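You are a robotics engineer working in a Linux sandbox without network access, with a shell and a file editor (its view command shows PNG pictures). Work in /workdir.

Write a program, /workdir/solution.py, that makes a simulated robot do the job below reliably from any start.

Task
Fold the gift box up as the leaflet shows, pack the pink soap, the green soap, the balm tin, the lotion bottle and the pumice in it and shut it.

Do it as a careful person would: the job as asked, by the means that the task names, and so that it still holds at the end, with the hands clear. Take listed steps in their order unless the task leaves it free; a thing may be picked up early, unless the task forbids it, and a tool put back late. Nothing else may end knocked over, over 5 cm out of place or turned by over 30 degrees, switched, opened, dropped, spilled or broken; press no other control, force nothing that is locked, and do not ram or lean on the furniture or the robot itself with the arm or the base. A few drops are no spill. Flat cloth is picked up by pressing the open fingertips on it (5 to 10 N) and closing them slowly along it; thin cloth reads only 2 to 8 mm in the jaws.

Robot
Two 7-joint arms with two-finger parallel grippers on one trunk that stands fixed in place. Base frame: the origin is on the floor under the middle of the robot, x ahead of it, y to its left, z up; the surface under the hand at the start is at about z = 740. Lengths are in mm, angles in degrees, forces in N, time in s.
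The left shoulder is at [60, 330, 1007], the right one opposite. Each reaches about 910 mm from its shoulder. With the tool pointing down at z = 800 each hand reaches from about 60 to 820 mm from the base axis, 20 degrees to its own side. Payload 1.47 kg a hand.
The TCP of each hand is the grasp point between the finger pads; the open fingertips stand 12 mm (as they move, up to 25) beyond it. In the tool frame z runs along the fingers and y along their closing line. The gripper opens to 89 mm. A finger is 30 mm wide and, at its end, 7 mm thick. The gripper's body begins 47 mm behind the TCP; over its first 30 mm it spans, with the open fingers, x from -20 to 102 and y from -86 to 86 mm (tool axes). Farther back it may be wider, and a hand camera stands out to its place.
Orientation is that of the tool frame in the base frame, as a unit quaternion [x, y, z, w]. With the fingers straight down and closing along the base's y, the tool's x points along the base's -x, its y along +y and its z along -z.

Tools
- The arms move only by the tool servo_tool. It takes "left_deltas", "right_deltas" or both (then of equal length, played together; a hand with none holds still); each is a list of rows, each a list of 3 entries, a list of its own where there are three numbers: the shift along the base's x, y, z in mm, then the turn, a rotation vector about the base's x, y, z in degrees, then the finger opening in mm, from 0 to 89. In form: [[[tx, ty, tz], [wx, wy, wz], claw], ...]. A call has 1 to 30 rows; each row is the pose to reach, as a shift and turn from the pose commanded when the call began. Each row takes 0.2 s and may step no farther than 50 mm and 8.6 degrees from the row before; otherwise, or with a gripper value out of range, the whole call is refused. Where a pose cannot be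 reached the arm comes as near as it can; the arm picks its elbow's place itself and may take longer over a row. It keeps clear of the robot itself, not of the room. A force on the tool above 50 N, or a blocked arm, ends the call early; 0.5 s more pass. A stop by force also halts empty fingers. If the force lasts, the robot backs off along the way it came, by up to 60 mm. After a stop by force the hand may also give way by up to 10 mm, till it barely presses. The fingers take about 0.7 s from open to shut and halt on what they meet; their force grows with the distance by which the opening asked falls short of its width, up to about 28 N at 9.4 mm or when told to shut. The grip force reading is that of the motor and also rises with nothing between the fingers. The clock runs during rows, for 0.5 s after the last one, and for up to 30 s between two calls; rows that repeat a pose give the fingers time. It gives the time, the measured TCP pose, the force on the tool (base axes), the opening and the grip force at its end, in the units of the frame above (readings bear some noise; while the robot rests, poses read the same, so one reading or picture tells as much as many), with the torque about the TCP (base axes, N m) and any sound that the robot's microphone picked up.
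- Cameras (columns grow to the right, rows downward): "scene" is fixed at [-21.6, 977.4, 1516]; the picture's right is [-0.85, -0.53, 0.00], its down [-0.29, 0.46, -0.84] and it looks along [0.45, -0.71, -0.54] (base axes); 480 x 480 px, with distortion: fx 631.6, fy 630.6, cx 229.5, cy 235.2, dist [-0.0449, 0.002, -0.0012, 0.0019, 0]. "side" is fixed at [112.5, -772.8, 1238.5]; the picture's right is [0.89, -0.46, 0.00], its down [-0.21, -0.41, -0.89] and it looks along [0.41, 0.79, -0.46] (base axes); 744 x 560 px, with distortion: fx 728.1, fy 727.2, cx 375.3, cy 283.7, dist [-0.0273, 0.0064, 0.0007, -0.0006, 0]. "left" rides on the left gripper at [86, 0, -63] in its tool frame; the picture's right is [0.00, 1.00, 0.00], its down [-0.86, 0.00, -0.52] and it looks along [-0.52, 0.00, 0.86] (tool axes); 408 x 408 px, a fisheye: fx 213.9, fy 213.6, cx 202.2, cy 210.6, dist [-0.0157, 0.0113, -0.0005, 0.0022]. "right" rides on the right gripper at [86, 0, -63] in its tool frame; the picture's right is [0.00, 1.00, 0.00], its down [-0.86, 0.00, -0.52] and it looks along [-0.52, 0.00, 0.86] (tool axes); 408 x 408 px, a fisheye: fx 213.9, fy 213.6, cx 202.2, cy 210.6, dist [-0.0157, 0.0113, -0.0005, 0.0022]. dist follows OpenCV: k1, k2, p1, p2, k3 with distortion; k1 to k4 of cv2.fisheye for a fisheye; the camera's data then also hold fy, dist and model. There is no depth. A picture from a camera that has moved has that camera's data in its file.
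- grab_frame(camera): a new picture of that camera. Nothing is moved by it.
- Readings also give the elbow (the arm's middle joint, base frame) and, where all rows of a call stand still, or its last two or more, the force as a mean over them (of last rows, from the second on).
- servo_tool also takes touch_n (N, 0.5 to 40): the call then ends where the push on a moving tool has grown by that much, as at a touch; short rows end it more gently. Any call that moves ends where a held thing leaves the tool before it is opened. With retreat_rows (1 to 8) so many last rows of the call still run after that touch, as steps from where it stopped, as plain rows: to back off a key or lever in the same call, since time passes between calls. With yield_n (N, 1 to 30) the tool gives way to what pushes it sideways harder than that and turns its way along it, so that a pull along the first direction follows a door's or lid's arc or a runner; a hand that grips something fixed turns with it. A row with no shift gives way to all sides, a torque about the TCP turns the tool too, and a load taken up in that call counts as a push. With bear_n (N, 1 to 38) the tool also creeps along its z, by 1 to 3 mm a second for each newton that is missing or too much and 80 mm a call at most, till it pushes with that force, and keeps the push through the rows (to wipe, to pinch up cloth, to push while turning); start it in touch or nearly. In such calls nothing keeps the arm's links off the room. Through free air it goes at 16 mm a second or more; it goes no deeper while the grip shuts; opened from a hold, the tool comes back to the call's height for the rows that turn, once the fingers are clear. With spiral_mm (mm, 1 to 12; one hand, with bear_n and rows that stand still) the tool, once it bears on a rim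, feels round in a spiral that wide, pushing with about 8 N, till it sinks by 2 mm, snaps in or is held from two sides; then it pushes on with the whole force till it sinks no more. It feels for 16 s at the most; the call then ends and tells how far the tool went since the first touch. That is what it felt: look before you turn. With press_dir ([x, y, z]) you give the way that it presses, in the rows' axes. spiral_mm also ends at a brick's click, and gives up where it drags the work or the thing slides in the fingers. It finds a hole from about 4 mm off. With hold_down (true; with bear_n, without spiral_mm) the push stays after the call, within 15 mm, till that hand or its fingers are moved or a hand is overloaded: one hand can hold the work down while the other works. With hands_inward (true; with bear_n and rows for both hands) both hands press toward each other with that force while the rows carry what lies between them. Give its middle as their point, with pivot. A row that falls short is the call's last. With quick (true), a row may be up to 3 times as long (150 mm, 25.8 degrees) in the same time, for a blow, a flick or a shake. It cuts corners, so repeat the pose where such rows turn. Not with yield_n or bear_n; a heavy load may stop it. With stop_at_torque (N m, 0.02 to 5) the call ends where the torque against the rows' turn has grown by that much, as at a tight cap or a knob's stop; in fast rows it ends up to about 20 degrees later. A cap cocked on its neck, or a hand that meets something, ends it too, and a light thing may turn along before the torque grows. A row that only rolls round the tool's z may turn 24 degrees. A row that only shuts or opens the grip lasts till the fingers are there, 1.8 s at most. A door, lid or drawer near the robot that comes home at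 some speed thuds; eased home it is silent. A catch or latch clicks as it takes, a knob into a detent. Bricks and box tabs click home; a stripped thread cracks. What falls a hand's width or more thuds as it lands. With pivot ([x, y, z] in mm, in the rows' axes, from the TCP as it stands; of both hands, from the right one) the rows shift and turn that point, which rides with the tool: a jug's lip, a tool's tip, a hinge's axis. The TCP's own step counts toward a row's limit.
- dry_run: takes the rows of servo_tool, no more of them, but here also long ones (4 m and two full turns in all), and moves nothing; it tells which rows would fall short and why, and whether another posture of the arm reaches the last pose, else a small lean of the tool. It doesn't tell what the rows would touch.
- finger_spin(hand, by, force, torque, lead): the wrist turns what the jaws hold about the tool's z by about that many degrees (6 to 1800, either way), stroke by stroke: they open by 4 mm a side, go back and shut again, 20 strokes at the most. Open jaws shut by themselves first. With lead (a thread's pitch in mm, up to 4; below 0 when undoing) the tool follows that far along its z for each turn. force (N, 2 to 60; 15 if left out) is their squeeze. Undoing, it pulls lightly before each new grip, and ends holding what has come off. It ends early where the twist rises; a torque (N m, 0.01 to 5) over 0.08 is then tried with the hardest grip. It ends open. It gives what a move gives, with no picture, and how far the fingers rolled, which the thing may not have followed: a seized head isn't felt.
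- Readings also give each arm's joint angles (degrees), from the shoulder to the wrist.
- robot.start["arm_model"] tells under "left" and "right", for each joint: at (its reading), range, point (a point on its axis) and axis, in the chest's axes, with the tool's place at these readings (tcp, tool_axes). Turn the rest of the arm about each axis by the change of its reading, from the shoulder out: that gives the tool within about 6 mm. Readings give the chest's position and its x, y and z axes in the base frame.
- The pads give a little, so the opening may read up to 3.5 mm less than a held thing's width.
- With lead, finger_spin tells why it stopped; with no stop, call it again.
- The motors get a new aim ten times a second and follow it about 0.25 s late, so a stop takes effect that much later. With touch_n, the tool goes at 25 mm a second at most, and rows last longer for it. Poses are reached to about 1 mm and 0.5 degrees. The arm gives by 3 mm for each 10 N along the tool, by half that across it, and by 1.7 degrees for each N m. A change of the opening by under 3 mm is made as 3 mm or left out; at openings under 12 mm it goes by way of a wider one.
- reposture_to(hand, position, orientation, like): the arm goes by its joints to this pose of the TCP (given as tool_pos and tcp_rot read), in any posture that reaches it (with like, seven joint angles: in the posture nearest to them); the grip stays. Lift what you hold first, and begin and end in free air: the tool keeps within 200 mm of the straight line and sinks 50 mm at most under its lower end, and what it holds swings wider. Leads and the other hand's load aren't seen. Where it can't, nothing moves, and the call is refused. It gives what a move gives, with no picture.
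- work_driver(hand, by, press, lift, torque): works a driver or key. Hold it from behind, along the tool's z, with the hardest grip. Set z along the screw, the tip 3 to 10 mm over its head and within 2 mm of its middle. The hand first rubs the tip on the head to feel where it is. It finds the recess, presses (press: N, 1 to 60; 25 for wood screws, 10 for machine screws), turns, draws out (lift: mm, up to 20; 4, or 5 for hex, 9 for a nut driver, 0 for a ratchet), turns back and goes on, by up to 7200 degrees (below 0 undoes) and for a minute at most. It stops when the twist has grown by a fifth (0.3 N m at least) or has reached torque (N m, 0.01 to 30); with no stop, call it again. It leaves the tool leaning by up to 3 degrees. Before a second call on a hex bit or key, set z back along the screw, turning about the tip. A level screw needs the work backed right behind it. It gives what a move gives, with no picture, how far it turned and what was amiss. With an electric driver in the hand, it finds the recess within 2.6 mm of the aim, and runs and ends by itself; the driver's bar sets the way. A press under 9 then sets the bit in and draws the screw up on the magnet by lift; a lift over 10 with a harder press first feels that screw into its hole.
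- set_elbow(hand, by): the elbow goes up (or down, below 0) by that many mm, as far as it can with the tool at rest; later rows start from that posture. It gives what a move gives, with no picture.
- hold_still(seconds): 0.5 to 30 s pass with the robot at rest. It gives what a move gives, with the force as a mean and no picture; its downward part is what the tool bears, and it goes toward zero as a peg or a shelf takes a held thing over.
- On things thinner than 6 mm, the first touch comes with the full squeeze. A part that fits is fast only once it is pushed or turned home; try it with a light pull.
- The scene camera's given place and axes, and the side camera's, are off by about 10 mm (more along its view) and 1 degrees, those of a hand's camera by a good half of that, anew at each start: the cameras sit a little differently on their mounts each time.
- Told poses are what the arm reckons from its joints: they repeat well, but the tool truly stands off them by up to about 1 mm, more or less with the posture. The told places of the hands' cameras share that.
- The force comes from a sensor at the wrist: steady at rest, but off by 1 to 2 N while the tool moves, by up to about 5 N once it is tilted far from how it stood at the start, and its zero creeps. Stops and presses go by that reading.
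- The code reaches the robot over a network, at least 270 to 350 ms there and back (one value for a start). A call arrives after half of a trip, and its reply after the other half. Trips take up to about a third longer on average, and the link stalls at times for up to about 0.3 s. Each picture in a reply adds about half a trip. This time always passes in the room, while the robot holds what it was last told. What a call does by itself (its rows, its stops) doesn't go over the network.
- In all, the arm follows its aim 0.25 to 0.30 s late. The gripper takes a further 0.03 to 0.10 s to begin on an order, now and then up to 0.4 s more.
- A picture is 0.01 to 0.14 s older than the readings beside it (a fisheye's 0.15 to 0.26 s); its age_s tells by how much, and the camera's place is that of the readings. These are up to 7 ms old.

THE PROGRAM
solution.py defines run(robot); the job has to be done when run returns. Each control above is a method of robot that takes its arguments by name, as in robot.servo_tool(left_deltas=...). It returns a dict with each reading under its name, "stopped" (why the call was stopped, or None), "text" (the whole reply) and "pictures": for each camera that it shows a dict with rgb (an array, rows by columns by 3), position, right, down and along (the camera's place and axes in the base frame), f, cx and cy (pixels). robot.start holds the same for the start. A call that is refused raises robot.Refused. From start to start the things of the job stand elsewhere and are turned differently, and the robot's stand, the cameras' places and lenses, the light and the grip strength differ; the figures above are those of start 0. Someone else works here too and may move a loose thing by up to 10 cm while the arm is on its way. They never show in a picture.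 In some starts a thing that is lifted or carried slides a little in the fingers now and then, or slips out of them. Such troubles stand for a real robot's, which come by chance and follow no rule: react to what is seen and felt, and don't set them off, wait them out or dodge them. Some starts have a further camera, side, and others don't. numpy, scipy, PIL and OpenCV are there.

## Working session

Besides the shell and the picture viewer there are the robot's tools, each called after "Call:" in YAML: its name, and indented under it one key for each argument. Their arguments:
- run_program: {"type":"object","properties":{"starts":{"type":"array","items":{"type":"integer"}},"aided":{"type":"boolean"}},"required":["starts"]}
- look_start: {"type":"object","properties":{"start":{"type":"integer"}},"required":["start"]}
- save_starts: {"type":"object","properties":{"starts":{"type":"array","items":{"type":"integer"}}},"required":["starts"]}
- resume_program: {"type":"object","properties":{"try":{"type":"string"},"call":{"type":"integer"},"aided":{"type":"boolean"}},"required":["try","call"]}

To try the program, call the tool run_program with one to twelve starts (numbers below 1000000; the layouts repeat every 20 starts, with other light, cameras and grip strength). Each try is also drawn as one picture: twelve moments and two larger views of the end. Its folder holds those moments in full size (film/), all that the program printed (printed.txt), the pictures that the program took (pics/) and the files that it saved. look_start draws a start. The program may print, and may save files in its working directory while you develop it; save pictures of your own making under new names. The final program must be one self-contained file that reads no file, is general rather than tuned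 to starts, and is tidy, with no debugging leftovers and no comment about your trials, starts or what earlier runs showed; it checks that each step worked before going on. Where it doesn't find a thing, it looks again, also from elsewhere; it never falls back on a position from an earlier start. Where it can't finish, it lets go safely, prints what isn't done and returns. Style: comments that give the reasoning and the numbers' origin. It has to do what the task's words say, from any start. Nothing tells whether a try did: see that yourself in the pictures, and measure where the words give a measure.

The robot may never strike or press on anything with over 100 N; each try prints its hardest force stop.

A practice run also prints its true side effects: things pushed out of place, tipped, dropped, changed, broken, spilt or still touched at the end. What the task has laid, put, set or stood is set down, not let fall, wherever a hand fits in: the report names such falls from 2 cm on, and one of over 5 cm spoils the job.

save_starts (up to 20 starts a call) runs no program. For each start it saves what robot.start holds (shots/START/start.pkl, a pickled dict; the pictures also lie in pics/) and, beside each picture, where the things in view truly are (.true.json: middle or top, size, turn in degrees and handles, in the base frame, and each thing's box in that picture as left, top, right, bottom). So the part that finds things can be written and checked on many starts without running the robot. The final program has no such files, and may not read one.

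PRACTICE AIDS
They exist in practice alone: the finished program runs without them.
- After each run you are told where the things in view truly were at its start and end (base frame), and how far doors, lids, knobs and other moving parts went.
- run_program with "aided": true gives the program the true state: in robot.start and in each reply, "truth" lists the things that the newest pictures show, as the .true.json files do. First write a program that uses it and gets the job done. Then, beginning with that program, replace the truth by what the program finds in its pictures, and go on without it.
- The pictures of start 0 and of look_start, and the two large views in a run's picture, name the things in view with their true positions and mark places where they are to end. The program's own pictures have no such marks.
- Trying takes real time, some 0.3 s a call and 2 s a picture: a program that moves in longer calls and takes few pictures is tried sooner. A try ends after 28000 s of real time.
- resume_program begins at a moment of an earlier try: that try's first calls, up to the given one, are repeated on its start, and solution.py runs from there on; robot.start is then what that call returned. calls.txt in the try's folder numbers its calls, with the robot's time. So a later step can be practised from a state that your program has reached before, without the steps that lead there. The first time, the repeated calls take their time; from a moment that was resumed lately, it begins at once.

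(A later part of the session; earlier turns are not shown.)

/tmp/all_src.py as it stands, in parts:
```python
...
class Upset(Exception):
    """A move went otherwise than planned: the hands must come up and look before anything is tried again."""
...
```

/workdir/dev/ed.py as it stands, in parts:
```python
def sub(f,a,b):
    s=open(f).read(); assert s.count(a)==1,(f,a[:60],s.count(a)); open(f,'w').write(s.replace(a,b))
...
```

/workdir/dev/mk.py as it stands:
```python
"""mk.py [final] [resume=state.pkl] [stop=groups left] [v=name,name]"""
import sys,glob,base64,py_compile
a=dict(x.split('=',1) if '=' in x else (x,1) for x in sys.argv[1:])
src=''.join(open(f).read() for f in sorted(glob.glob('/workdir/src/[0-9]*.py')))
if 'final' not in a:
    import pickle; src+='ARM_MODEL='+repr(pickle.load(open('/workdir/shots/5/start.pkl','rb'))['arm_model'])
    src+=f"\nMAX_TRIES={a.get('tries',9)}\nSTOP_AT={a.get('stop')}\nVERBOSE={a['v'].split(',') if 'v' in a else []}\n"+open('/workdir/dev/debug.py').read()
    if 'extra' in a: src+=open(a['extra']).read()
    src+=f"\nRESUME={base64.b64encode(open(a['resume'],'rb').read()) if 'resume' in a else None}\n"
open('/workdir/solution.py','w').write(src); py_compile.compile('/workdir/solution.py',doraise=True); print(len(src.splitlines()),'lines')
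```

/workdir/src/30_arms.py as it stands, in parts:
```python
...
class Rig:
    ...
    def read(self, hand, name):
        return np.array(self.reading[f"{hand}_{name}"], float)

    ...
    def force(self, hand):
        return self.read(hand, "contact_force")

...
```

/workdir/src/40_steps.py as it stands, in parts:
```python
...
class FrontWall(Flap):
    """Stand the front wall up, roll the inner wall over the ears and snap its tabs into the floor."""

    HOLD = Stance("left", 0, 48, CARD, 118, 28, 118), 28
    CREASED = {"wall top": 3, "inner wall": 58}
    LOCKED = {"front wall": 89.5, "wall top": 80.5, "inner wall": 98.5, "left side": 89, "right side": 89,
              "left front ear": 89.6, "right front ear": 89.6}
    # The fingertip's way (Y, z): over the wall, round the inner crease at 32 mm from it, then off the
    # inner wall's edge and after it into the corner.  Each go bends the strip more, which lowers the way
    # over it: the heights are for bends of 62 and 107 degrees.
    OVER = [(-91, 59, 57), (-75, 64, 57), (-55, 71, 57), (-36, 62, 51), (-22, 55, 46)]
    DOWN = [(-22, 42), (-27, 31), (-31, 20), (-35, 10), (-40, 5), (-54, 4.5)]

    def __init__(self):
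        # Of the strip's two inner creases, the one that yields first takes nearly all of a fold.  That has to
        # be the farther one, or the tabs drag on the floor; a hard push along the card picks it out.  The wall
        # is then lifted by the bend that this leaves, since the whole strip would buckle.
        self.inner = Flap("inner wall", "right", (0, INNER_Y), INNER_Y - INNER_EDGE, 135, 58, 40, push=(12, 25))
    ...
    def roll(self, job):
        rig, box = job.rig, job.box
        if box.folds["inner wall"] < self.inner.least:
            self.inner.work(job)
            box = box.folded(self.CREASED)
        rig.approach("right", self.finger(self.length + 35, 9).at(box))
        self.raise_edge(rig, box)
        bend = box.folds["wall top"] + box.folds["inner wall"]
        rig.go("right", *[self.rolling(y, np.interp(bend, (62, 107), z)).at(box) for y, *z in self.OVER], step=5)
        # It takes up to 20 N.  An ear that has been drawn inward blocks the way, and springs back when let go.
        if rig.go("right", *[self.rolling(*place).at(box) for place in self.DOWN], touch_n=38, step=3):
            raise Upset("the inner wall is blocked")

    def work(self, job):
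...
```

```bash
cd /workdir; cat dev/ed.py; grep -n "" runs/056_start29/log.txt | sed -n '/front wall/,$p' | cut -c1-210 | head -90; ls runs/056_start29/
```

```text
def sub(f,a,b):
    s=open(f).read(); assert s.count(a)==1,(f,a[:60],s.count(a)); open(f,'w').write(s.replace(a,b))
def between(f,a,b,new):
    s=open(f).read(); i=s.index(a); j=s.index(b,i) if b else len(s); open(f,'w').write(s[:i]+new+s[j:])
H,G,V,R,A,S,PL,J=['/workdir/src/'+x+'.py' for x in '00_head 10_geom 20_vision 25_room 30_arms 40_steps 50_plan 60_job'.split()]; D='/workdir/dev/debug.py'
132:[167 355s] == group ['front wall']
133:[167 355s]   spare 17
134:[167 355s]   carry_out
135:[168 358s]   jump left 30 off 113
136:[173 369s]   hold l tip [ 0.2 48.2  9.7] F [ 0.4 -0.7 26.6] w 0.0 e138
137:[177 379s]   see1 142/142 box [424.6 178.8] -86.2 err [1.3 0.6] -0.2 ls=85/83 lfe=82/83 lbe=81/79 rs=86/83 rfe=81/81 rbe=81/81
138:[177 379s]   step front wall right
139:[177 379s]   step inner wall right
140:[178 382s]        r tip [   0.3 -198.1    8.3] F [0.4 0.4 0.3] w 0.0 e211  rfe=81 rs=83 rbe=81 lbe=79 ls=83 lfe=83
141:[179 384s]        r tip [   0.7 -197.8    0.9] F [ 0.5 -0.   0.2] w 0.0 e211 ['touch_n'] rfe=81 rs=83 rbe=81 lbe=79 ls=83 lfe=83
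142:[180 386s]        r tip [  -0.9 -190.1    0.9] F [ 0.8 -4.7  2.2] w 0.0 e210  rfe=81 rs=82 rbe=81 lbe=79 ls=83 lfe=83
143:[181 387s]        r tip [  -1.  -189.9    1. ] F [ 0.8 -8.6  2.6] w 0.0 e209  rfe=81 rs=82 rbe=81 lbe=79 ls=83 lfe=83
144:[182 388s]        r tip [  -1.1 -189.2    1. ] F [  1.6 -11.3   3.2] w 0.0 e209  rfe=81 rs=82 rbe=81 lbe=79 ls=83 lfe=83
145:[183 390s]        r tip [  -1.1 -189.     2.4] F [  0.4 -11.   -0.4] w 0.0 e209  rfe=81 rs=82 rbe=81 lbe=79 ls=83 lfe=83
146:[184 391s]        r tip [  -0.9 -188.3    7.3] F [  0.8 -10.8   0. ] w 0.0 e209  rfe=81 rs=82 rbe=81 fw=2 wt=1 lbe=79 ls=83 lfe=83
147:[185 393s]        r tip [  -1.4 -185.9   13.9] F [  0.3 -13.9   1.3] w 0.0 e208  rfe=81 rs=82 rbe=81 fw=3 wt=5 iw=4 lbe=79 ls=83 lfe=83
148:[186 394s]        r tip [  -1.9 -180.    24.2] F [  1.7 -16.3   3.4] w 0.0 e205  rfe=81 rs=82 rbe=81 wt=13 iw=13 lbe=79 ls=83 lfe=83
149:[187 396s]        r tip [  -1.5 -161.1   34.8] F [ 0.6 -5.8  3.2] w 0.0 e202  rfe=81 rs=82 rbe=81 wt=15 iw=47 lbe=79 ls=83 lfe=83
150:[188 397s]        r tip [  -1.5 -150.7   41.7] F [ 0.  -3.8  2.1] w 0.0 e199  rfe=81 rs=82 rbe=81 fw=4 wt=15 iw=57 lbe=79 ls=83 lfe=83
151:[189 398s]        r tip [  -0.8 -147.1   35.4] F [ 0.8 -3.7  1.7] w 0.0 e199 ['touch_n'] rfe=81 rs=82 rbe=81 fw=4 wt=14 iw=63 lbe=79 ls=83 lfe=83
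152:[190 400s]        r tip [  -1.  -123.6   26.9] F [ 0.8 -4.3  2.6] w 0.0 e195  rfe=81 rs=82 rbe=81 fw=2 wt=14 iw=112 lbe=79 ls=83 lfe=83
153:[191 403s]        r tip [  -0.2 -197.4   33.5] F [ 0.2  0.3 -0.2] w 0.0 e205  rfe=81 rs=82 rbe=81 wt=4 iw=57 lbe=79 ls=83 lfe=83
154:[192 405s]        r tip [  -0.5 -179.1    8.5] F [0.2 0.3 0.1] w 0.0 e209  rfe=81 rs=82 rbe=81 wt=4 iw=57 lbe=79 ls=83 lfe=83
155:[193 406s]        r tip [  -0.8 -152.1    9.7] F [-0.2 -0.9  1. ] w 0.0 e203  rfe=81 rs=82 rbe=81 wt=5 iw=70 lbe=79 ls=83 lfe=83
156:[194 408s]        r tip [  -0.1 -151.7    0.7] F [ 0.3 -0.4  0.4] w 0.0 e203 ['touch_n'] rfe=81 rs=82 rbe=81 wt=4 iw=69 lbe=79 ls=83 lfe=83
157:[195 410s]        r tip [  -0.9 -140.1    1. ] F [ 0.1 -2.5  2.4] w 0.0 e202  rfe=81 rs=82 rbe=81 fw=2 wt=6 iw=83 lbe=79 ls=83 lfe=83
158:[196 411s]        r tip [  -0.8 -140.     1.1] F [ 2.7 -7.4  3.8] w 0.0 e201  rfe=81 rs=82 rbe=81 fw=2 wt=6 iw=84 lbe=79 ls=83 lfe=83
159:[197 413s]        r tip [  -0.8 -140.     1.1] F [  1.6 -10.2   3.5] w 0.0 e200  rfe=81 rs=82 rbe=81 fw=2 wt=7 iw=84 lbe=79 ls=83 lfe=83
160:[198 414s]        r tip [  -1.  -139.9    1.2] F [  4.7 -13.    4.9] w 0.0 e199  rfe=81 rs=82 rbe=81 fw=1 wt=7 iw=84 lbe=79 ls=83 lfe=83
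161:[199 415s]        r tip [  -1.1 -139.5    2.6] F [  0.1 -11.3   0.5] w 0.0 e199  rfe=81 rs=82 rbe=81 fw=3 wt=7 iw=82 lbe=79 ls=83 lfe=83
162:[200 416s]        r tip [  -1.  -139.1    8.4] F [  1.  -12.2   0.2] w 0.0 e199  rfe=81 rs=82 rbe=81 fw=9 wt=7 iw=76 lbe=79 ls=83 lfe=83
163:[201 418s]        r tip [  -1.1 -136.7   16.3] F [  0.9 -12.5   0.8] w 0.0 e198  rfe=81 rs=82 rbe=81 fw=18 wt=7 iw=69 lbe=79 ls=83 lfe=83
164:[202 419s]        r tip [  -1.3 -130.7   28.4] F [  3.3 -12.6   4.4] w 0.0 e195  rfe=81 rs=82 rbe=81 fw=32 wt=7 iw=66 lbe=79 ls=83 lfe=83
165:[203 421s]        r tip [  -0.9 -116.    40.3] F [-0.6 -5.   1.9] w 0.0 e192  rfe=82 rs=82 rbe=81 fw=54 wt=5 iw=58 lbe=79 ls=83 lfe=83
166:[204 422s]        r tip [   0.1 -101.1   48.3] F [ 0.8 -2.3 -0.8] w 0.0 e189  rfe=86 rs=82 rbe=81 fw=72 wt=5 iw=58 lbe=79 ls=82 lfe=86
167:[205 424s]        r tip [ -0.6 -90.4  36.3] F [ 0.3 -2.3  1. ] w 0.0 e187 ['touch_n'] rfe=88 rs=82 rbe=81 fw=84 wt=5 iw=57 lbe=79 ls=82 lfe=88
168:[207 431s]        r tip [ 23.9 -21.2  56.1] F [ 0.1 -1.   1.9] w 0.0 e177  rfe=88 rs=80 rbe=81 fw=85 wt=8 iw=89 lbe=79 ls=82 lfe=88
169:[209 438s]        r tip [ 25.3 -46.    3.8] F [-1.7  8.7 -1.2] w 0.0 e191 ['touch_n'] rfe=90 rs=88 rbe=81 fw=91 wt=52 iw=124 lbe=79 ls=82 lfe=90
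170:[210 440s]        r tip [ 26.2 -51.4   3.7] F [-3.3 14.2 -3.1] w 0.0 e189 ['bear_n'] rfe=90 rs=88 rbe=81 fw=91 wt=57 iw=122 lbe=79 ls=82 lfe=90
171:[211 443s]        r tip [ 25.9 -51.8   3.4] F [ 9.7  9.1 20.3] w 0.0 e189 ['bear_n'] rfe=90 rs=88 rbe=81 fw=91 wt=59 iw=121 lbe=79 ls=82 lfe=90
172:[212 445s]        l tip [-3.8 41.6 62.5] F [ 0.2  0.2 -0.3] w 0.0 e124  rfe=90 rs=88 rbe=81 fw=90 wt=57 iw=120 lbe=79 ls=82 lfe=90
173:[213 448s]        l tip [-77.6 -70.5  64.5] F [ 0.2 -0.3  0.2] w 0.0 e212  rfe=90 rs=88 rbe=81 fw=90 wt=57 iw=120 lbe=79 ls=88 lfe=90
174:[214 450s]        l tip [-77.9 -69.5  57.4] F [ 0.4 -0.2  1.1] w 0.0 e211 ['touch_n'] rfe=90 rs=88 rbe=81 fw=90 wt=57 iw=120 lbe=79 ls=88 lfe=90
175:[215 452s]        l tip [-77.7 -69.8  55.4] F [ 0.3 -3.1 13. ] w 0.0 e211 ['bear_n'] rfe=90 rs=88 rbe=81 fw=90 wt=59 iw=118 lbe=79 ls=88 lfe=90
176:[216 455s]        l tip [-78.  -68.9  54.5] F [-0.4 -4.3 19.8] w 0.0 e212 ['bear_n'] rfe=90 rs=88 rbe=81 fw=90 wt=69 iw=109 lbe=79 ls=88 lfe=90
177:[217 457s]        l tip [-78.  -68.8  54.4] F [-0.3 -7.1 29.9] w 0.0 e212 ['bear_n'] rfe=90 rs=88 rbe=81 fw=91 wt=69 iw=109 lbe=79 ls=88 lfe=90
178:[218 459s]        l tip [-78.1 -68.6  54.3] F [-0.1 -8.7 36.5] w 0.0 e212 ['bear_n'] rfe=90 rs=88 rbe=81 fw=91 wt=69 iw=109 lbe=79 ls=88 lfe=90
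179:[219 461s]        l tip [-77.7 -70.1  73. ] F [-0.1 -0.3  0.2] w 0.0 e212  rfe=90 rs=88 rbe=81 fw=90 wt=68 iw=110 lbe=79 ls=88 lfe=90
180:[220 462s]        r tip [ 22.7 -58.7   3.5] F [0.3 3.3 7.5] w 0.0 e189  rfe=90 rs=88 rbe=81 fw=90 wt=65 iw=111 lbe=79 ls=88 lfe=90
181:[221 463s]        r tip [ 24.3 -37.    8.6] F [ 0.4  0.1 -0.3] w 0.0 e184  rfe=82 rs=83 rbe=81 fw=52 wt=38 iw=71 lbe=79 ls=84 lfe=84
182:trying again: the tabs did not click
183:[221 463s]   at upset l tip [-77.9 -70.1  72.8] F [ 0.4 -0.1  0. ] w 0.0 e213 | r tip [ 24.3 -37.    8.6] F [ 0.4  0.1 -0.3] w 0.0 e184
184:[230 481s]   see2 567/570 box [399.1 179.5] -87.6 err [ 0.4 -2. ] 0.4 fw=51/52 wt=32/38 iw=73/71 ls=85/84 lfe=82/84 lbe=81/79 rs=87/83 rfe=81/82 rbe=81/81
185:[230 481s]   spare -7
186:[233 494s]    grip 0 l tip [-98.6  -0.1  22.1] F [0.2 0.2 0.4] w 2.8 e27
187:[235 499s]    grip 34 l tip [-93.9   2.6  22.4] F [ 0.1 -0.1  0.2] w 34.0 e23
188:[243 509s]   jump left 0 off 65
189:[244 513s]   see2 575/576 box [423.7 179.6] -75.0 err [ 0.3 -0.4] 0.0 fw=49/52 wt=32/38 iw=73/71 ls=85/84 lfe=82/83 lbe=81/79 rs=88/82 rfe=81/81 rbe=82/81
190:[244 513s]   carry_out
191:[245 516s]   jump left 30 off 120
192:[250 527s]   hold l tip [ 0.3 48.4  9.9] F [ 0.8 -1.2 27.3] w 0.0 e140
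193:[254 537s]   see1 96/96 box [424.  179.2] -75.0 err [ 0.6 -1.2] -0.0 fw=50/52 wt=32/38 iw=73/71 ls=85/84 lfe=82/83 lbe=81/79 rs=86/82 rfe=81/81 rbe=82/81
194:[254 537s]   step front wall right
195:[255 540s]        r tip [  -0.1 -180.     8.8] F [0.  0.1 0. ] w 0.0 e185  rfe=81 rs=82 rbe=81 fw=52 wt=38 iw=71 lbe=79 ls=84 lfe=83
196:[256 541s]        r tip [  -0.3 -152.8   36.6] F [ 0.2 -0.5 -0.2] w 0.0 e180  rfe=81 rs=82 rbe=81 fw=52 wt=38 iw=71 lbe=79 ls=84 lfe=83
197:[257 545s]        r tip [   0.3 -121.    36.6] F [ 0.1 -0.  -0.1] w 0.0 e181  rfe=81 rs=82 rbe=81 fw=52 wt=38 iw=71 lbe=79 ls=84 lfe=83
198:[258 546s]        r tip [  -0.4 -111.6   43.3] F [ 0.2 -0.7  0.5] w 0.0 e178  rfe=84 rs=82 rbe=81 fw=63 wt=38 iw=69 lbe=79 ls=83 lfe=84
199:[259 548s]        r tip [  0.  -91.4  36.1] F [ 0.7 -2.3  1.2] w 0.0 e175 ['touch_n'] rfe=91 rs=82 rbe=81 fw=88 wt=36 iw=68 lbe=79 ls=82 lfe=91
200:[261 555s]        r tip [ 25.1 -22.8  55.2] F [ 0.1  0.1 -0.3] w 0.0 e160  rfe=81 rs=82 rbe=81 fw=52 wt=38 iw=69 lbe=79 ls=82 lfe=91
201:[263 562s]        r tip [ 24.9 -53.7   5. ] F [0.2 0.8 0.6] w 0.0 e174 ['touch_n'] rfe=81 rs=82 rbe=81 fw=42 wt=37 iw=69 lbe=79 ls=82 lfe=83
202:[264 564s]        r tip [ 24.5 -80.8   6. ] F [-0.3  2.3  2.4] w 0.0 e180 ['bear_n'] rfe=81 rs=82 rbe=81 fw=6 wt=36 iw=67 lbe=79 ls=82 lfe=83
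203:[265 567s]        r tip [ 24.5 -81.3   3.4] F [ 5.4 -2.7 18.5] w 0.0 e179 ['bear_n'] rfe=81 rs=82 rbe=81 wt=36 iw=67 lbe=79 ls=82 lfe=83
204:[266 569s]        l tip [-4.2 43.2 62.9] F [-0.3  0.2  0.3] w 0.0 e124  rfe=81 rs=82 rbe=81 wt=36 iw=67 lbe=79 ls=82 lfe=83
205:[267 572s]        l tip [-77.7 -69.8  63.5] F [ 0.  -0.3  0.2] w 0.0 e108  rfe=81 rs=82 rbe=81 wt=36 iw=67 lbe=79 ls=82 lfe=83
206:[268 574s]        l tip [-77.9 -70.   53.4] F [-0.  -0.4  0.4] w 0.0 e100 ['touch_n'] rfe=81 rs=82 rbe=81 wt=36 iw=67 lbe=79 ls=83 lfe=84
207:[269 577s]        l tip [-75.4 -67.9  50.7] F [ 4.2 -1.6 12.6] w 0.0 e94 ['bear_n'] rfe=81 rs=82 rbe=81 wt=36 iw=67 lbe=79 ls=86 lfe=88
208:[270 579s]        l tip [-74.7 -67.5  50. ] F [ 7.6 -2.6 19.3] w 0.0 e92 ['bear_n'] rfe=81 rs=82 rbe=81 wt=36 iw=67 lbe=79 ls=88 lfe=88
209:[271 582s]        l tip [-72.9 -65.8  48.9] F [ 9.9 -5.5 31.9] w 0.0 e88 ['bear_n'] rfe=81 rs=82 rbe=81 wt=36 iw=67 lbe=79 ls=91 lfe=92
210:[272 584s]        l tip [-72.7 -65.6  48.7] F [10.9 -6.1 35.4] w 0.0 e87 ['bear_n'] rfe=81 rs=82 rbe=81 wt=36 iw=67 lbe=79 ls=92 lfe=92
211:[273 585s]        l tip [-77.8 -70.6  72.5] F [-0.1  0.   0.1] w 0.0 e112  rfe=81 rs=82 rbe=81 wt=36 iw=67 lbe=79 ls=84 lfe=83
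212:[274 587s]        r tip [ 23.1 -80.7   3.4] F [-1.7  1.5  5.7] w 0.0 e180  rfe=81 rs=82 rbe=81 wt=36 iw=67 lbe=79 ls=84 lfe=83
213:[275 588s]        r tip [ 25.2 -56.3  10.4] F [-0.1  0.1  0. ] w 0.0 e173  rfe=81 rs=82 rbe=81 fw=13 wt=36 iw=67 lbe=79 ls=84 lfe=83
214:trying again: the tabs did not click
215:[275 588s]   at upset l tip [-77.7 -70.1  72.7] F [ 0.  -0.2  0. ] w 0.0 e112 | r tip [ 25.2 -56.3  10.4] F [-0.1  0.1  0. ] w 0.0 e173
216:[280 595s]   jump left 0 off 118
217:[285 608s]   see2 435/572 box [426.3 180.3] -74.8 err [ 0.7 -4. ] 0.2 fw=48/13 wt=30/36 iw=72/67 ls=85/84 lfe=82/83 lbe=81/79 rs=86/82 rfe=81/81 rbe=81/81
218:[285 608s]   spare 19
219:[285 608s]   carry_out
220:[286 612s]   jump left 30 off 120
221:[291 623s]   hold l tip [-0.2 48.2  9.7] F [ 0.6 -1.1 27.4] w 0.0 e140
calls.txt
film
film.png
log.txt
pics
printed.txt
solution.py
state_030.pkl
state_065.pkl
state_079.pkl
state_134.pkl
state_167.pkl
state_244.pkl
state_285.pkl
state_305.pkl
state_325.pkl
```

```bash
cd /workdir; cat dev/x4.py; ls runs | tail -5; for r in runs/057* runs/058*; do echo $r; grep -E "r tip" $r/log.txt | cut -c1-170 | sed -n 28,62p; done
```

```text
FINAL=155
def pr(t):
    f=lambda k:SPY.T.get(k,{}).get('now',0); a,b,c=f('front wall'),f('wall top'),f('inner wall')
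    P(t,a,b,c,'tab',round(-74.1-47.7*cosd(a)-7.4*cosd(a+b)-49.8*cosd(a+b+c),1),'sides',f('left side'),f('right side'),f('left front ear'),f('right front ear'),tipinfo('right'),'|',tipinfo('left'))
def roll(self,job):
    rig,box=job.rig,job.box
    if box.folds["inner wall"] < self.inner.least:
        self.inner.final=FINAL; self.inner.work(job); pr('creased')
        box=box.folded({k:SPY.T[k]['now'] for k in ('wall top','inner wall')})
    rig.approach("right", self.finger(self.length + 35, 9).at(box))
    self.raise_edge(rig, box); pr('raised')
    bend = box.folds["wall top"] + box.folds["inner wall"]
    for y,*z in self.OVER: rig.go("right",self.rolling(y, np.interp(bend, (62, 107), z)).at(box),step=5); pr('over')
    for p in self.DOWN:
        if rig.go("right", self.rolling(*p).at(box), touch_n=30, step=3): raise Failed('blocked')
        pr('down')
FrontWall.roll=roll
wrap_(Rig,'bear',after=lambda g,r,h,f,*a,**k:pr(f'bear {h} {f}'))
wrap_(Rig,'rise',after=lambda g,r,h,*a,**k:pr(f'rise {h}'))
FrontWall.OVER=[(y,z,z) for y,z in ((-91,56),(-83,56.5),(-75,57),(-65,57),(-55,56),(-45,54),(-36,51),(-22,45))]
_snap=FrontWall.snap; N=[0]
def snap(s,rig,box):
    N[0]+=1
    if N[0]==1:
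        rig.heard='click click'; _snap(s,rig,box); rig.heard=''
    else: _snap(s,rig,box)
FrontWall.snap=snap
056_start30
056_start33
057_start29
058_start18
059_start18
runs/057_start29
runs/058_start18
```

```bash
cd /workdir; for r in runs/057* runs/058* runs/059*; do echo $r; cut -c1-190 $r/log.txt | grep -E "over|down|raised|creased|bear|rise" | head -24; done
```

```text
runs/057_start29
runs/058_start18
[174 384s] bear left 28 0.1 0 0 tab -179.0 sides 81.7 81.4 83.4 80.7 r tip [122.9  28.4 170.1] F [ 0.4  0.7 -0.9] w 0.0 e1 | l tip [ 0.4 48.5  9.6] F [-0.3 -1.6 29.5] w 0.0 e131
[194 422s] creased 1.1 1.4 73.3 tab -141.4 sides 81.7 81.3 83.3 80.6 r tip [   0.2 -197.6   33.9] F [-0.1  0.8 -0.9] w 0.0 e94 | l tip [ 2.  52.7  9.5] F [-0.4  5.9 27.8] w 0.0 e131
[208 443s] raised 84.2 2.2 73.6 tab -32.6 sides 80.5 81.3 88.3 88.2 r tip [  0.4 -90.2  34.6] F [ 0.5 -1.9  0.9] w 0.0 e87 | l tip [ 1.9 52.8  9.4] F [-0.4  5.9 27.9] w 0.0 e131
[209 445s] over 82.7 2.0 73.3 tab -34.7 sides 80.5 81.3 88.0 87.8 r tip [ 25.1 -90.9  57.8] F [ 0.1 -1.3  0.3] w 0.0 e87 | l tip [ 1.9 52.8  9.5] F [-0.5  6.1 27.3] w 0.0 e131
[210 447s] over 80.8 2.8 84.1 tab -33.9 sides 80.4 81.3 87.6 87.3 r tip [ 25.1 -74.5  62. ] F [ 0.2 -0.6  0.9] w 0.0 e86 | l tip [ 1.9 52.7  9.4] F [-0.5  5.8 27.9] w 0.0 e131
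[211 449s] over 62.2 3.3 95.8 tab -52.2 sides 80.4 81.3 83.6 82.2 r tip [ 25.  -54.9  66.9] F [-0.   0.6  0.1] w 0.0 e83 | l tip [ 1.9 52.7  9.4] F [-0.5  5.6 28.3] w 0.0 e131
[212 451s] over 69.8 3.8 100.1 tab -43.2 sides 80.1 79.1 83.6 94.9 r tip [ 25.3 -35.3  60.1] F [ 1.6 -0.1  2.9] w 0.0 e82 | l tip [ 2.  52.6  9.4] F [-0.6  5.7 28. ] w 0.0 e131
[213 452s] over 81.1 4.0 99.8 tab -32.5 sides 82.0 82.4 83.6 108.9 r tip [ 24.4 -22.2  54.1] F [ 1.4 -0.1  3.3] w 0.0 e79 | l tip [ 1.9 52.6  9.4] F [-0.6  5.7 27.9] w 0.0 e131
[214 454s] down 87.2 4.0 100.5 tab -27.5 sides 85.0 86.5 83.6 117.4 r tip [ 24.6 -16.7  49.8] F [1.3 4.1 9.9] w 0.0 e80 | l tip [ 1.9 52.4  9.4] F [-0.5  5.6 27.9] w 0.0 e131
[215 456s] down 85.1 5.9 113.9 tab -32.9 sides 85.1 92.0 83.6 103.8 r tip [ 24.4 -21.2  40.5] F [ 2.9  2.9 12.6] w 0.0 e82 | l tip [ 2.  52.5  9.4] F [-0.6  5.5 27.9] w 0.0 e131
[216 458s] down 86.3 5.9 114.7 tab -32.5 sides 84.8 92.1 83.6 103.7 r tip [ 24.3 -20.7  39.3] F [ 6.8  5.5 25.7] w 0.0 e82 | l tip [ 1.9 52.4  9.4] F [-0.7  5.6 27.6] w 0.0 e131
[217 459s] down 88.1 5.9 115.8 tab -32.0 sides 84.1 92.1 83.6 103.6 r tip [ 24.5 -20.2  37.6] F [ 9.5  7.3 35.8] w 0.0 e83 | l tip [ 1.8 52.3  9.4] F [-0.8  5.6 27.4] w 0.0 e131
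[218 461s] down 90.0 5.5 117.6 tab -31.7 sides 84.0 92.1 83.6 103.4 r tip [ 24.3 -19.6  35.8] F [ 8.3 12.7 37.1] w 0.0 e85 | l tip [ 1.8 52.2  9.4] F [-1.1  5.1 28.1] w 0.0 e131
[220 465s] rise right 50.9 7.6 118.6 tab -58.3 sides 81.8 81.4 83.6 80.8 r tip [ 24.7 -25.3 199.2] F [ 0.5  0.4 -1.3] w 0.0 e65 | l tip [ 2.5 47.6  9.7] F [-0.3 -1.1 29.5] w 0.0 e131
[221 467s] rise left 50.3 1.0 73.9 tab -80.5 sides 81.8 81.4 83.6 80.7 r tip [ 24.  -24.4 199.2] F [-0.   0.6 -0.8] w 0.0 e66 | l tip [ -0.2  40.8 185.8] F [-0.3 -0.3 -0.4] w 0.0 e100
runs/059_start18
[174 384s] bear left 28 0.1 0 0 tab -179.0 sides 81.7 81.4 83.4 80.7 r tip [122.9  28.4 170.1] F [ 0.5  0.7 -0.8] w 0.0 e1 | l tip [-0.4 48.9  9.6] F [ 0.1 -0.8 27.6] w 0.0 e132
[193 422s] creased 1.1 2.1 71.9 tab -142.0 sides 81.7 81.3 83.3 80.6 r tip [  -0.8 -198.6   34.1] F [ 0.2  0.5 -0.7] w 0.0 e93 | l tip [ 1.6 53.1  9.4] F [-0.   5.9 27.7] w 0.0 e131
[208 444s] raised 82.9 2.9 72.2 tab -34.4 sides 80.5 81.3 88.0 87.8 r tip [  0.4 -91.2  34.8] F [ 0.  -1.9  0.9] w 0.0 e88 | l tip [ 1.4 53.4  9.4] F [-0.2  6.2 27.5] w 0.0 e131
[209 447s] over 84.1 2.7 71.9 tab -33.0 sides 80.4 81.3 88.3 88.1 r tip [ 25.1 -91.   55.3] F [-1.  -1.2 -2. ] w 0.0 e88 | l tip [ 1.4 53.4  9.4] F [-0.2  5.9 27.7] w 0.0 e131
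[210 448s] over 91.4 2.7 71.9 tab -24.1 sides 80.3 81.3 96.3 95.1 r tip [ 25.1 -83.9  56.6] F [ 1.5 -3.9 -0.3] w 0.0 e87 | l tip [ 1.4 53.3  9.4] F [-0.1  6.  27.3] w 0.0 e131
[211 449s] over 96.3 3.8 71.9 tab -18.3 sides 76.3 81.3 125.0 129.9 r tip [ 25.3 -78.9  56.3] F [ 1.8 -6.5  0.3] w 0.0 e87 | l tip [ 1.4 53.3  9.4] F [-0.2  6.1 27.3] w 0.0 e131
[212 451s] over 104.3 5.6 71.9 tab -10.0 sides 70.3 70.7 125.0 150.6 r tip [ 25.4 -70.9  56.1] F [ 3.2 -9.4  0.2] w 0.0 e86 | l tip [ 1.3 53.3  9.5] F [-0.2  6.2 27.5] w 0.0 e131
[213 452s] over 99.5 3.2 71.2 tab -15.1 sides 70.2 70.2 125.0 127.3 r tip [ 24.7 -53.4  59.7] F [ 1.7 -1.6  4. ] w 0.0 e84 | l tip [ 1.3 53.3  9.4] F [-0.3  6.3 27.3] w 0.0 e131
[214 454s] over 100.0 3.7 70.9 tab -14.5 sides 70.7 70.7 125.0 128.5 r tip [ 22.7 -45.5  59.8] F [ 0.  -4.   6.4] w 0.0 e82 | l tip [ 1.3 53.3  9.4] F [-0.2  6.2 27.3] w 0.0 e131
[215 455s] over 100.2 6.3 69.1 tab -13.9 sides 71.3 71.4 125.0 130.0 r tip [ 20.9 -37.2  59.8] F [ 0.8 -6.7 10.2] w 0.0 e80 | l tip [ 1.3 53.3  9.4] F [-0.1  6.3 27.2] w 0.0 e131
[216 457s] over 100.5 9.2 67.5 tab -13.2 sides 72.2 72.4 125.0 132.1 r tip [ 18.4 -25.2  59.1] F [  1.1 -10.   16.3] w 0.0 e77 | l tip [ 1.3 53.2  9.4] F [-0.1  6.8 26.6] w 0.0 e131
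[217 458s] down 100.5 10.1 67.5 tab -13.0 sides 72.7 72.9 125.0 133.2 r tip [ 18.4 -24.6  58.2] F [  4.5 -12.   21.6] w 0.0 e76 | l tip [ 1.2 53.2  9.4] F [-0.1  6.9 26.5] w 0.0 e131
[218 460s] down 100.2 11.5 67.6 tab -13.1 sides 73.4 73.7 125.0 134.8 r tip [ 18.  -24.8  56.9] F [ 4.9 -7.5 32.3] w 0.0 e80 | l tip [ 1.2 53.3  9.4] F [-0.9  6.4 28.7] w 0.0 e131
[220 463s] rise right 55.9 4.7 72.6 tab -70.4 sides 73.8 74.3 84.1 126.8 r tip [ 17.9 -24.6 196.9] F [-0.2  1.1 -0.6] w 0.0 e64 | l tip [ 0.9 54.1 10.1] F [-1.2 -1.8  4.7] w 0.0 e129
[221 466s] bear left 2 55.9 4.7 72.6 tab -70.4 sides 73.8 74.3 84.1 126.8 r tip [ 18.1 -23.8 197. ] F [-0.   0.9 -0.2] w 0.0 e64 | l tip [ 0.2 53.6 10. ] F [-0.6 -0.9  2.6] w 0.0 e129
[222 468s] rise left 55.9 2.0 72.6 tab -72.4 sides 73.8 74.3 84.1 83.5 r tip [ 18.1 -23.7 196.9] F [-0.3  1.2 -0.4] w 0.0 e65 | l tip [  0.9  53.1 199.8] F [ 0.1 -0.1 -0.3] w 0.0 e97
```

```bash
cd /workdir; for r in runs/05[3-6]_*; do [ -f $r/log.txt ] && { echo -n "$r: "; grep -B1 -E "r tip \[ *2[0-9]\.[0-9] +-[4-8][0-9].*bear_n" $r/log.txt | grep touch_n | cut -c18-150; echo; }; done | grep -v '^$'
```

```text
runs/053_start11:  r tip [ 25.8 -47.1   7.4] F [-2.3  8.   2.2] w 0.0 ['touch_n'] rs=88 rbe=81 fw=91 rfe=90 wt=55 iw=123 ls=81 lbe=80 lfe=90
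runs/053_start13: 
runs/053_start14:  r tip [ 25.5 -48.    5.6] F [-2.4  8.3 -1.6] w 0.0 ['touch_n'] fw=91 wt=51 iw=124 lfe=90 rfe=90 ls=82 rs=87 lbe=79 rbe=80
runs/053_start15:  r tip [ 24.4 -47.2   8.5] F [-3.6  7.   2.4] w 0.0 ['touch_n'] rs=88 fw=91 rfe=90 wt=54 iw=123 rbe=80 ls=81 lbe=80 lfe=90
runs/053_start16:  r tip [ 23.9 -45.6   5.4] F [-3.8 11.6 -3.7] w 0.0 ['touch_n'] fw=91 rfe=90 wt=49 iw=125 rs=88 lfe=90 rbe=81 lbe=82 ls=80
runs/053_start17:  r tip [ 22.8 -39.9  17.2] F [-3.1 15.2 11.3] w 0.0 ['touch_n'] rs=87 rbe=83 fw=90 wt=49 ls=81 rfe=90 lbe=80 lfe=90 iw=116
runs/053_start8: 
runs/053_start9: 
runs/054_start9: 
runs/055_start9: 
runs/056_start18:  r tip [ 23.2 -37.9  15.6] F [-4.8 17.3  6.8] w 0.0 e70 ['touch_n'] fw=89 wt=45 rfe=89 rs=86 iw=115 lfe=89 ls=80 rbe=83 lbe=82
runs/056_start19:  r tip [ 26.2 -46.3   5.5] F [-2.3  9.7 -1.2] w 0.0 e90 ['touch_n'] rs=88 rfe=90 rbe=83 fw=91 wt=52 iw=124 ls=80 lfe=90 lbe=81
runs/056_start20: 
runs/056_start22:  r tip [ 24.6 -46.4   8.3] F [-2.6  9.   2.3] w 0.0 e78 ['touch_n'] rs=88 rbe=80 rfe=90 fw=91 wt=55 iw=123 ls=80 lfe=90 lbe=80
runs/056_start28:  r tip [ 26.9 -45.5   5. ] F [-2.9 10.2 -3.3] w 0.0 e84 ['touch_n'] rs=88 rfe=90 rbe=79 fw=91 wt=42 iw=127 ls=81 lbe=80 lfe=90
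runs/056_start29:  r tip [ 25.3 -46.    3.8] F [-1.7  8.7 -1.2] w 0.0 e191 ['touch_n'] rfe=90 rs=88 rbe=81 fw=91 wt=52 iw=124 lbe=79 ls=82 lfe=90
 r tip [ 24.9 -53.7   5. ] F [0.2 0.8 0.6] w 0.0 e174 ['touch_n'] rfe=81 rs=82 rbe=81 fw=42 wt=37 iw=69 lbe=79 ls=82 lfe=83
runs/056_start30:  r tip [ 24.3 -38.6  21.9] F [-2.  15.3 15.5] w 0.0 e76 ['touch_n'] fw=89 wt=43 iw=115 rfe=89 lfe=89 rs=86 ls=80 rbe=79 lbe=81
runs/056_start33:  r tip [ 25.8 -47.3   4.9] F [-1.8  9.  -1.7] w 0.0 e80 ['touch_n'] lbe=81 ls=81 rbe=80 rs=87 fw=91 lfe=90 rfe=90 wt=49 iw=124
```

```bash
cd /workdir; ls runs/057_start29; cut -c1-200 runs/057_start29/log.txt | head -30; python3 - <<'E'
exec(open('dev/ed.py').read())
sub(S,"np.interp(bend, (62, 107), z)","np.interp(bend, (80, 107), z)")
sub(S,"the heights are for bends of 62 and 107 degrees.","the heights are for bends of up to 80 and of 107 degrees.")
sub(S,'''touch_n=38, step=3):
            raise Upset("the inner wall is blocked")
''','''touch_n=35, step=3):
            raise Upset("the inner wall is blocked")
        if rig.force("right") @ box.Y < 3.5:        # rolled over, it springs against the finger with 7 N or more
            raise Upset("the inner wall got away from the finger")
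''')
E
```

```text
calls.txt
film
film.png
log.txt
printed.txt
solution.py
[218 459s] start {'fw': 90.6, 'wt': 68.7, 'iw': 109.2, 'ls': 88.3, 'rs': 88.3, 'lfe': 90.1, 'rfe': 90.1} l tip [-78.  -68.5  54. ] F [-0.1 -8.7 36.5] w 0.0 e212 r tip [ 22.3 -54.8   3.4] F [ 3.3  5.4 
[219 462s] left hold {'fw': 90.6, 'wt': 68.7, 'iw': 109.2, 'ls': 88.3, 'rs': 88.3, 'lfe': 90.1, 'rfe': 90.1} l tip [-78.1 -68.4  54.1] F [-0.4 -7.  30.1] w 0.0 e212 r tip [ 22.3 -54.9   3.4] F [ 3.4  
[220 463s] right up {'fw': 90.6, 'wt': 68.7, 'iw': 109.2, 'ls': 88.3, 'rs': 88.3, 'lfe': 90.1, 'rfe': 90.1} l tip [-78.1 -68.4  54.1] F [-0.1 -7.1 30.6] w 0.0 e212 r tip [ 22.4 -55.4   3.4] F [-3.5  7
[221 464s] right back {'fw': 90.6, 'wt': 68.7, 'iw': 109.2, 'ls': 88.3, 'rs': 88.3, 'lfe': 90.1, 'rfe': 90.1} l tip [-78.  -68.4  54.1] F [ 0.1 -6.7 30. ] w 0.0 e212 r tip [ 22.4 -55.6   3.4] F [-1.2 
[222 466s] wait {'fw': 90.6, 'wt': 68.7, 'iw': 109.2, 'ls': 88.3, 'rs': 88.3, 'lfe': 90.1, 'rfe': 90.1} l tip [-78.  -68.2  54.1] F [ 0.3 -6.3 30. ] w 0.0 e212 r tip [ 22.4 -55.5   3.4] F [-1.1 -0.2  
[223 468s] right push {'fw': 90.5, 'wt': 68.8, 'iw': 109.2, 'ls': 88.3, 'rs': 88.3, 'lfe': 90.1, 'rfe': 90.1} l tip [-77.7 -68.2  54.1] F [ 1.1 -6.2 30.1] w 0.0 e211 r tip [ 22.8 -68.6   3.4] F [-2.6 
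[224 470s] right back {'fw': 90.5, 'wt': 68.7, 'iw': 109.3, 'ls': 88.3, 'rs': 88.3, 'lfe': 90.1, 'rfe': 90.1} l tip [-77.7 -68.2  54.1] F [ 1.2 -5.9 29.8] w 0.0 e211 r tip [ 22.7 -68.8   3.3] F [0.1 0
[225 472s] left 37 {'fw': 90.5, 'wt': 68.7, 'iw': 109.3, 'ls': 88.3, 'rs': 88.3, 'lfe': 90.1, 'rfe': 90.1} l tip [-77.8 -68.   54. ] F [ 2.3 -5.7 35.7] w 0.0 e213 r tip [ 22.6 -68.8   3.3] F [-0.3  0.
[226 473s] left up {'fw': 89.8, 'wt': 68.8, 'iw': 109.2, 'ls': 88.3, 'rs': 88.3, 'lfe': 89.6, 'rfe': 89.6} l tip [-78.  -69.9  74. ] F [ 0.5 -0.3  0. ] w 0.0 e212 r tip [ 22.7 -68.8   3.3] F [0.7 0.1 
[226 473s] end
```

```bash
cd /workdir; python3 dev/mk.py resume=runs/056_start29/state_244.pkl stop=5 tries=3 v=all
```

```text
1723 lines
```

Call:
resume_program:
  try: "056_start29"
  call: 244
  aided: true

```text
start 29: the program ran to its end; ended at 611 s after 43 calls; force stops 0; side effects: none; picture: runs/060_start29/film.png
truly, at the start (base frame, mm): gift box middle [348.0, 236.0, 741.0], turned -42.0 degrees; pink soap middle [302.0, -280.0, 759.0], turned -38.0 degrees; gift box inside top [349.0, 237.0, 743.0], turned -42.0 degrees; green soap middle [446.0, -290.0, 759.0], turned -38.0 degrees; balm tin middle [394.0, -357.0, 758.0], turned -38.0 degrees; lotion bottle middle [355.0, -220.0, 759.0], turned -38.0 degrees; pumice middle [408.0, -160.0, 759.0], turned -38.0 degrees; gift box right front ear middle [370.0, 81.0, 741.0], turned to -0.0 degrees (shut 90.0, open 0.0); gift box right side middle [437.0, 155.0, 741.0], turned to 0.0 degrees (shut 90.0, open 0.0); gift box fittings board middle [412.0, -252.0, 744.0], turned -38.0 degrees; gift box right back ear middle [503.0, 227.0, 741.0], turned to 0.0 degrees (shut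 90.0, open 0.0); gift box front wall middle [282.0, 163.0, 741.0], turned to -0.0 degrees (shut 90.0, open 0.0); gift box wall top middle [264.0, 143.0, 741.0], turned to -0.0 degrees (shut 90.0, open 0.0); gift box inner wall middle [245.0, 123.0, 741.0], turned to -0.0 degrees (shut 90.0, open 0.0); gift box back wall middle [414.0, 309.0, 741.0], turned to -0.0 degrees (shut 90.0, open 0.0); gift box right lid wing middle [561.0, 305.0, 741.0], turned to 0.0 degrees (shut 90.0, open 0.0)
truly, at the end (base frame, mm): gift box middle [417.0, 175.0, 742.0], turned -75.0 degrees; pink soap middle [302.0, -280.0, 759.0], turned -38.0 degrees; gift box inside top [418.0, 176.0, 743.0], turned -75.0 degrees; green soap middle [446.0, -290.0, 759.0], turned -38.0 degrees; balm tin middle [394.0, -357.0, 758.0], turned -38.0 degrees; lotion bottle middle [355.0, -220.0, 759.0], turned -38.0 degrees; pumice middle [408.0, -160.0, 759.0], turned -38.0 degrees; gift box right side middle [442.0, 82.0, 766.0], turned to 88.8 degrees (shut 90.0, open 0.0); gift box left back ear middle [471.0, 263.0, 766.0], turned to 79.1 degrees (shut 90.0, open 0.0); gift box right back ear middle [507.0, 127.0, 766.0], turned to 80.8 degrees (shut 90.0, open 0.0); gift box left side middle [391.0, 269.0, 766.0], turned to 88.8 degrees (shut 90.0, open 0.0); gift box wall top middle [348.0, 157.0, 790.0], turned to 79.1 degrees (shut 90.0, open 0.0); gift box inner wall middle [352.0, 158.0, 767.0], turned to 99.9 degrees (shut 90.0, open 0.0); gift box left lid wing middle [575.0, 333.0, 742.0], turned to 0.1 degrees (shut 90.0, open 0.0); gift box front wall middle [345.0, 156.0, 766.0], turned to 89.5 degrees (shut 90.0, open 0.0); gift box back wall middle [512.0, 201.0, 742.0], turned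 to -0.0 degrees (shut 90.0, open 0.0)
truly, parts that move: gift box right front ear turns from 90 (shut) to 0 (open) degrees: -0 at the start, -0 to -0 on the way, -0 at the end; gift box right side turns from 90 (shut) to 0 (open) degrees: 0 at the start, 0 to 88.8 on the way, 88.8 at the end; gift box right back ear turns from 90 (shut) to 0 (open) degrees: 0 at the start, 0 to 81 on the way, 80.8 at the end; gift box front wall turns from 90 (shut) to 0 (open) degrees: -0 at the start, -0 to 90.6 on the way, 89.5 at the end; gift box wall top turns from 90 (shut) to 0 (open) degrees: -0 at the start, -0 to 80.2 on the way, 79.1 at the end; gift box inner wall turns from 90 (shut) to 0 (open) degrees: -0 at the start, -0 to 121.1 on the way, 99.9 at the end; gift box back wall turns from 90 (shut) to 0 (open) degrees: -0 at the start, -0 to 0.2 on the way, -0 at the end; gift box right lid wing turns from 90 (shut) to 0 (open) degrees: 0 at the start, 0 to 0 on the way, 0 at the end
[285] not done: flap, left wing, left back ear, right wing, right back ear,
```

```bash
cd /workdir; cut -c1-190 runs/060_start29/log.txt | head -60
```

```text
[244 513s] == group ['front wall']
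[244 513s]   spare 22
[244 513s]   carry_out
[245 516s]        l tip [  0.7  48.1 125.1] F [0.2 0.  0.1] w 0.0 e6  rs=82 lbe=79 ls=84 rbe=81 iw=71 wt=38 lfe=83 fw=52
[245 516s]   jump left 30 off 121
[247 520s]        l tip [ 0.2 47.8 61.1] F [0.2 0.3 0.2] w 0.0 e128  rs=82 lbe=79 ls=84 rbe=81 iw=71 wt=38 lfe=83 fw=52
[248 522s]        l tip [-0.5 48.4 18.3] F [0.1 0.2 0.3] w 0.0 e140 ['touch_n'] rs=82 lbe=79 ls=84 rbe=81 iw=71 wt=38 lfe=83 fw=52
[249 524s]        l tip [-0.3 48.7 10.5] F [0.2 0.  0.7] w 0.0 e141 ['touch_n'] rs=82 lbe=79 ls=84 rbe=81 iw=71 wt=38 lfe=83 fw=52
[250 527s]        l tip [ 0.1 48.7 10.1] F [ 1.1 -0.9 27. ] w 0.0 e140 ['bear_n'] rs=82 lbe=79 ls=84 rbe=81 iw=71 wt=38 lfe=83 fw=52
[250 527s]   hold l tip [ 0.1 48.7 10.1] F [ 1.1 -0.9 27. ] w 0.0 e140
[252 536s]        r tip [   0.2 -198.2  114.8] F [-0.   0.3  0.3] w 0.0 e176  rs=82 lbe=79 ls=84 rbe=81 iw=71 wt=38 lfe=83 fw=52
[253 537s]        r tip [   0.4 -197.7  115.1] F [-0.   0.3 -0.1] w 0.0 e175  rs=82 lbe=79 ls=84 rbe=81 iw=71 wt=38 lfe=83 fw=52
[254 537s]   see1 116/116 box [424. 179.] -74.9 err [ 0.7 -1.2] 0.1 fw=50/52 wt=32/38 iw=73/71 ls=85/84 lfe=82/83 lbe=81/79 rs=86/82 rfe=81 rbe=82/81
[254 537s]   step front wall right
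[255 540s]        r tip [   0.1 -180.1    9.1] F [0.4 0.2 0.2] w 0.0 e187  rs=82 lbe=79 ls=84 rbe=81 iw=71 wt=38 lfe=83 fw=52
[256 541s]        r tip [   0.2 -152.1   36.6] F [ 0.   0.  -0.1] w 0.0 e182  rs=82 lbe=79 ls=84 rbe=81 iw=71 wt=38 lfe=83 fw=52
[257 545s]        r tip [   0.  -121.1   36.7] F [ 0.3  0.3 -0.2] w 0.0 e181  rs=82 lbe=79 ls=84 rbe=81 iw=71 wt=38 lfe=83 fw=52
[258 546s]        r tip [   0.2 -111.6   43.2] F [-0.3 -0.6  0.1] w 0.0 e178  rs=82 lbe=79 ls=83 rbe=81 iw=69 wt=38 lfe=84 fw=63
[259 548s]        r tip [ -0.  -91.5  35.4] F [ 1.2 -2.5  1.2] w 0.0 e175 ['touch_n'] rs=82 lbe=79 ls=82 rbe=81 iw=68 wt=36 lfe=90 fw=88
[261 554s]        r tip [ 25.1 -21.8  47.8] F [0.  0.4 2.6] w 0.0 e161  rs=89 lbe=79 ls=84 rbe=81 iw=70 wt=39 lfe=89 fw=85
[263 560s]        r tip [ 25.9 -50.3   4.3] F [-2.   8.4 -3.2] w 0.0 e175 ['touch_n'] rs=88 lbe=79 ls=88 rbe=81 iw=121 wt=58 lfe=90 fw=91
[264 563s]        r tip [ 26.7 -53.    4.6] F [-2.5 14.2 -4.6] w 0.0 e174 ['bear_n'] rs=88 lbe=79 ls=88 rbe=81 iw=120 wt=59 lfe=90 fw=90
[265 566s]        r tip [ 25.7 -52.7   3.5] F [11.1  4.3 29. ] w 0.0 e174 ['bear_n'] rs=88 lbe=79 ls=88 rbe=81 iw=119 wt=60 lfe=90 fw=90
[266 569s]        l tip [-2.7 43.4 10.3] F [-0.3  0.8  3.1] w 0.0 e139 ['bear_n'] rs=88 lbe=79 ls=88 rbe=81 iw=119 wt=60 lfe=90 fw=90
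[267 570s]        l tip [-2.7 43.4 74.5] F [ 0.2 -0.1  0.5] w 0.0 e119  rs=88 lbe=79 ls=88 rbe=81 iw=119 wt=60 lfe=90 fw=90
[268 574s]        l tip [-77.3 -70.3  64.1] F [ 0.  -0.3  0.4] w 0.0 e105  rs=88 lbe=79 ls=88 rbe=81 iw=119 wt=60 lfe=90 fw=90
[269 576s]        l tip [-77.3 -70.1  57.5] F [-0.3 -0.5  1.6] w 0.0 e99 ['touch_n'] rs=88 lbe=79 ls=88 rbe=81 iw=119 wt=60 lfe=90 fw=90
[270 578s]        l tip [-77.5 -69.6  55.5] F [-1.  -4.  12.3] w 0.0 e95 ['bear_n'] rs=88 lbe=79 ls=88 rbe=81 iw=113 wt=66 lfe=90 fw=90
   ~[271]  ['heard: click, click']
[271 580s]        l tip [-77.8 -68.9  53.7] F [ 0.3 -5.1 20.8] w 0.0 e92 ['bear_n'] rs=89 lbe=79 ls=89 rbe=81 iw=100 wt=80 lfe=90 fw=90
[272 582s]        l tip [-77.7 -70.   78.4] F [-0.1 -0.2  0.3] w 0.0 e111  rs=89 lbe=79 ls=89 rbe=81 iw=100 wt=80 lfe=90 fw=90
[273 584s]        r tip [ 29.1 -57.7   3.8] F [-1.6  0.3  2.3] w 0.0 e175 ['bear_n'] rs=89 lbe=79 ls=89 rbe=81 iw=100 wt=79 lfe=90 fw=90
[274 586s]        r tip [ 30.  -58.   10.3] F [ 0.3  0.7 -0.3] w 0.0 e175  rs=89 lbe=79 ls=89 rbe=81 iw=100 wt=79 lfe=90 fw=90
[275 586s]        r tip [ 29.7 -33.2  20.6] F [-0.   0.6 -0.1] w 0.0 e166  rs=89 lbe=79 ls=89 rbe=81 iw=100 wt=79 lfe=90 fw=90
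[280 594s]   jump left 0 off 110
[285 607s]   see2 582/583 box [415.  174.6] -74.8 err [-0.1 -2. ] 0.2 fw=88/90 wt=80/79 iw=98/100 ls=89/89 lfe=90/90 lbe=81/79 rs=90/89 rfe=90 rbe=82/81
[285 607s] == group ['flap', 'left wing', 'left back ear']
not done: flap, left wing, left back ear, right wing, right back ear, back wall, packing, lid (dev stop)
[285 607s]   at upset l tip [-122.2   83.   170.1] F [0.  0.  0.2] w 0.0 e1 | r tip [118.6  16.6 169. ] F [ 0.5  0.3 -0.6] w 0.0 e28
[287 611s] end
```

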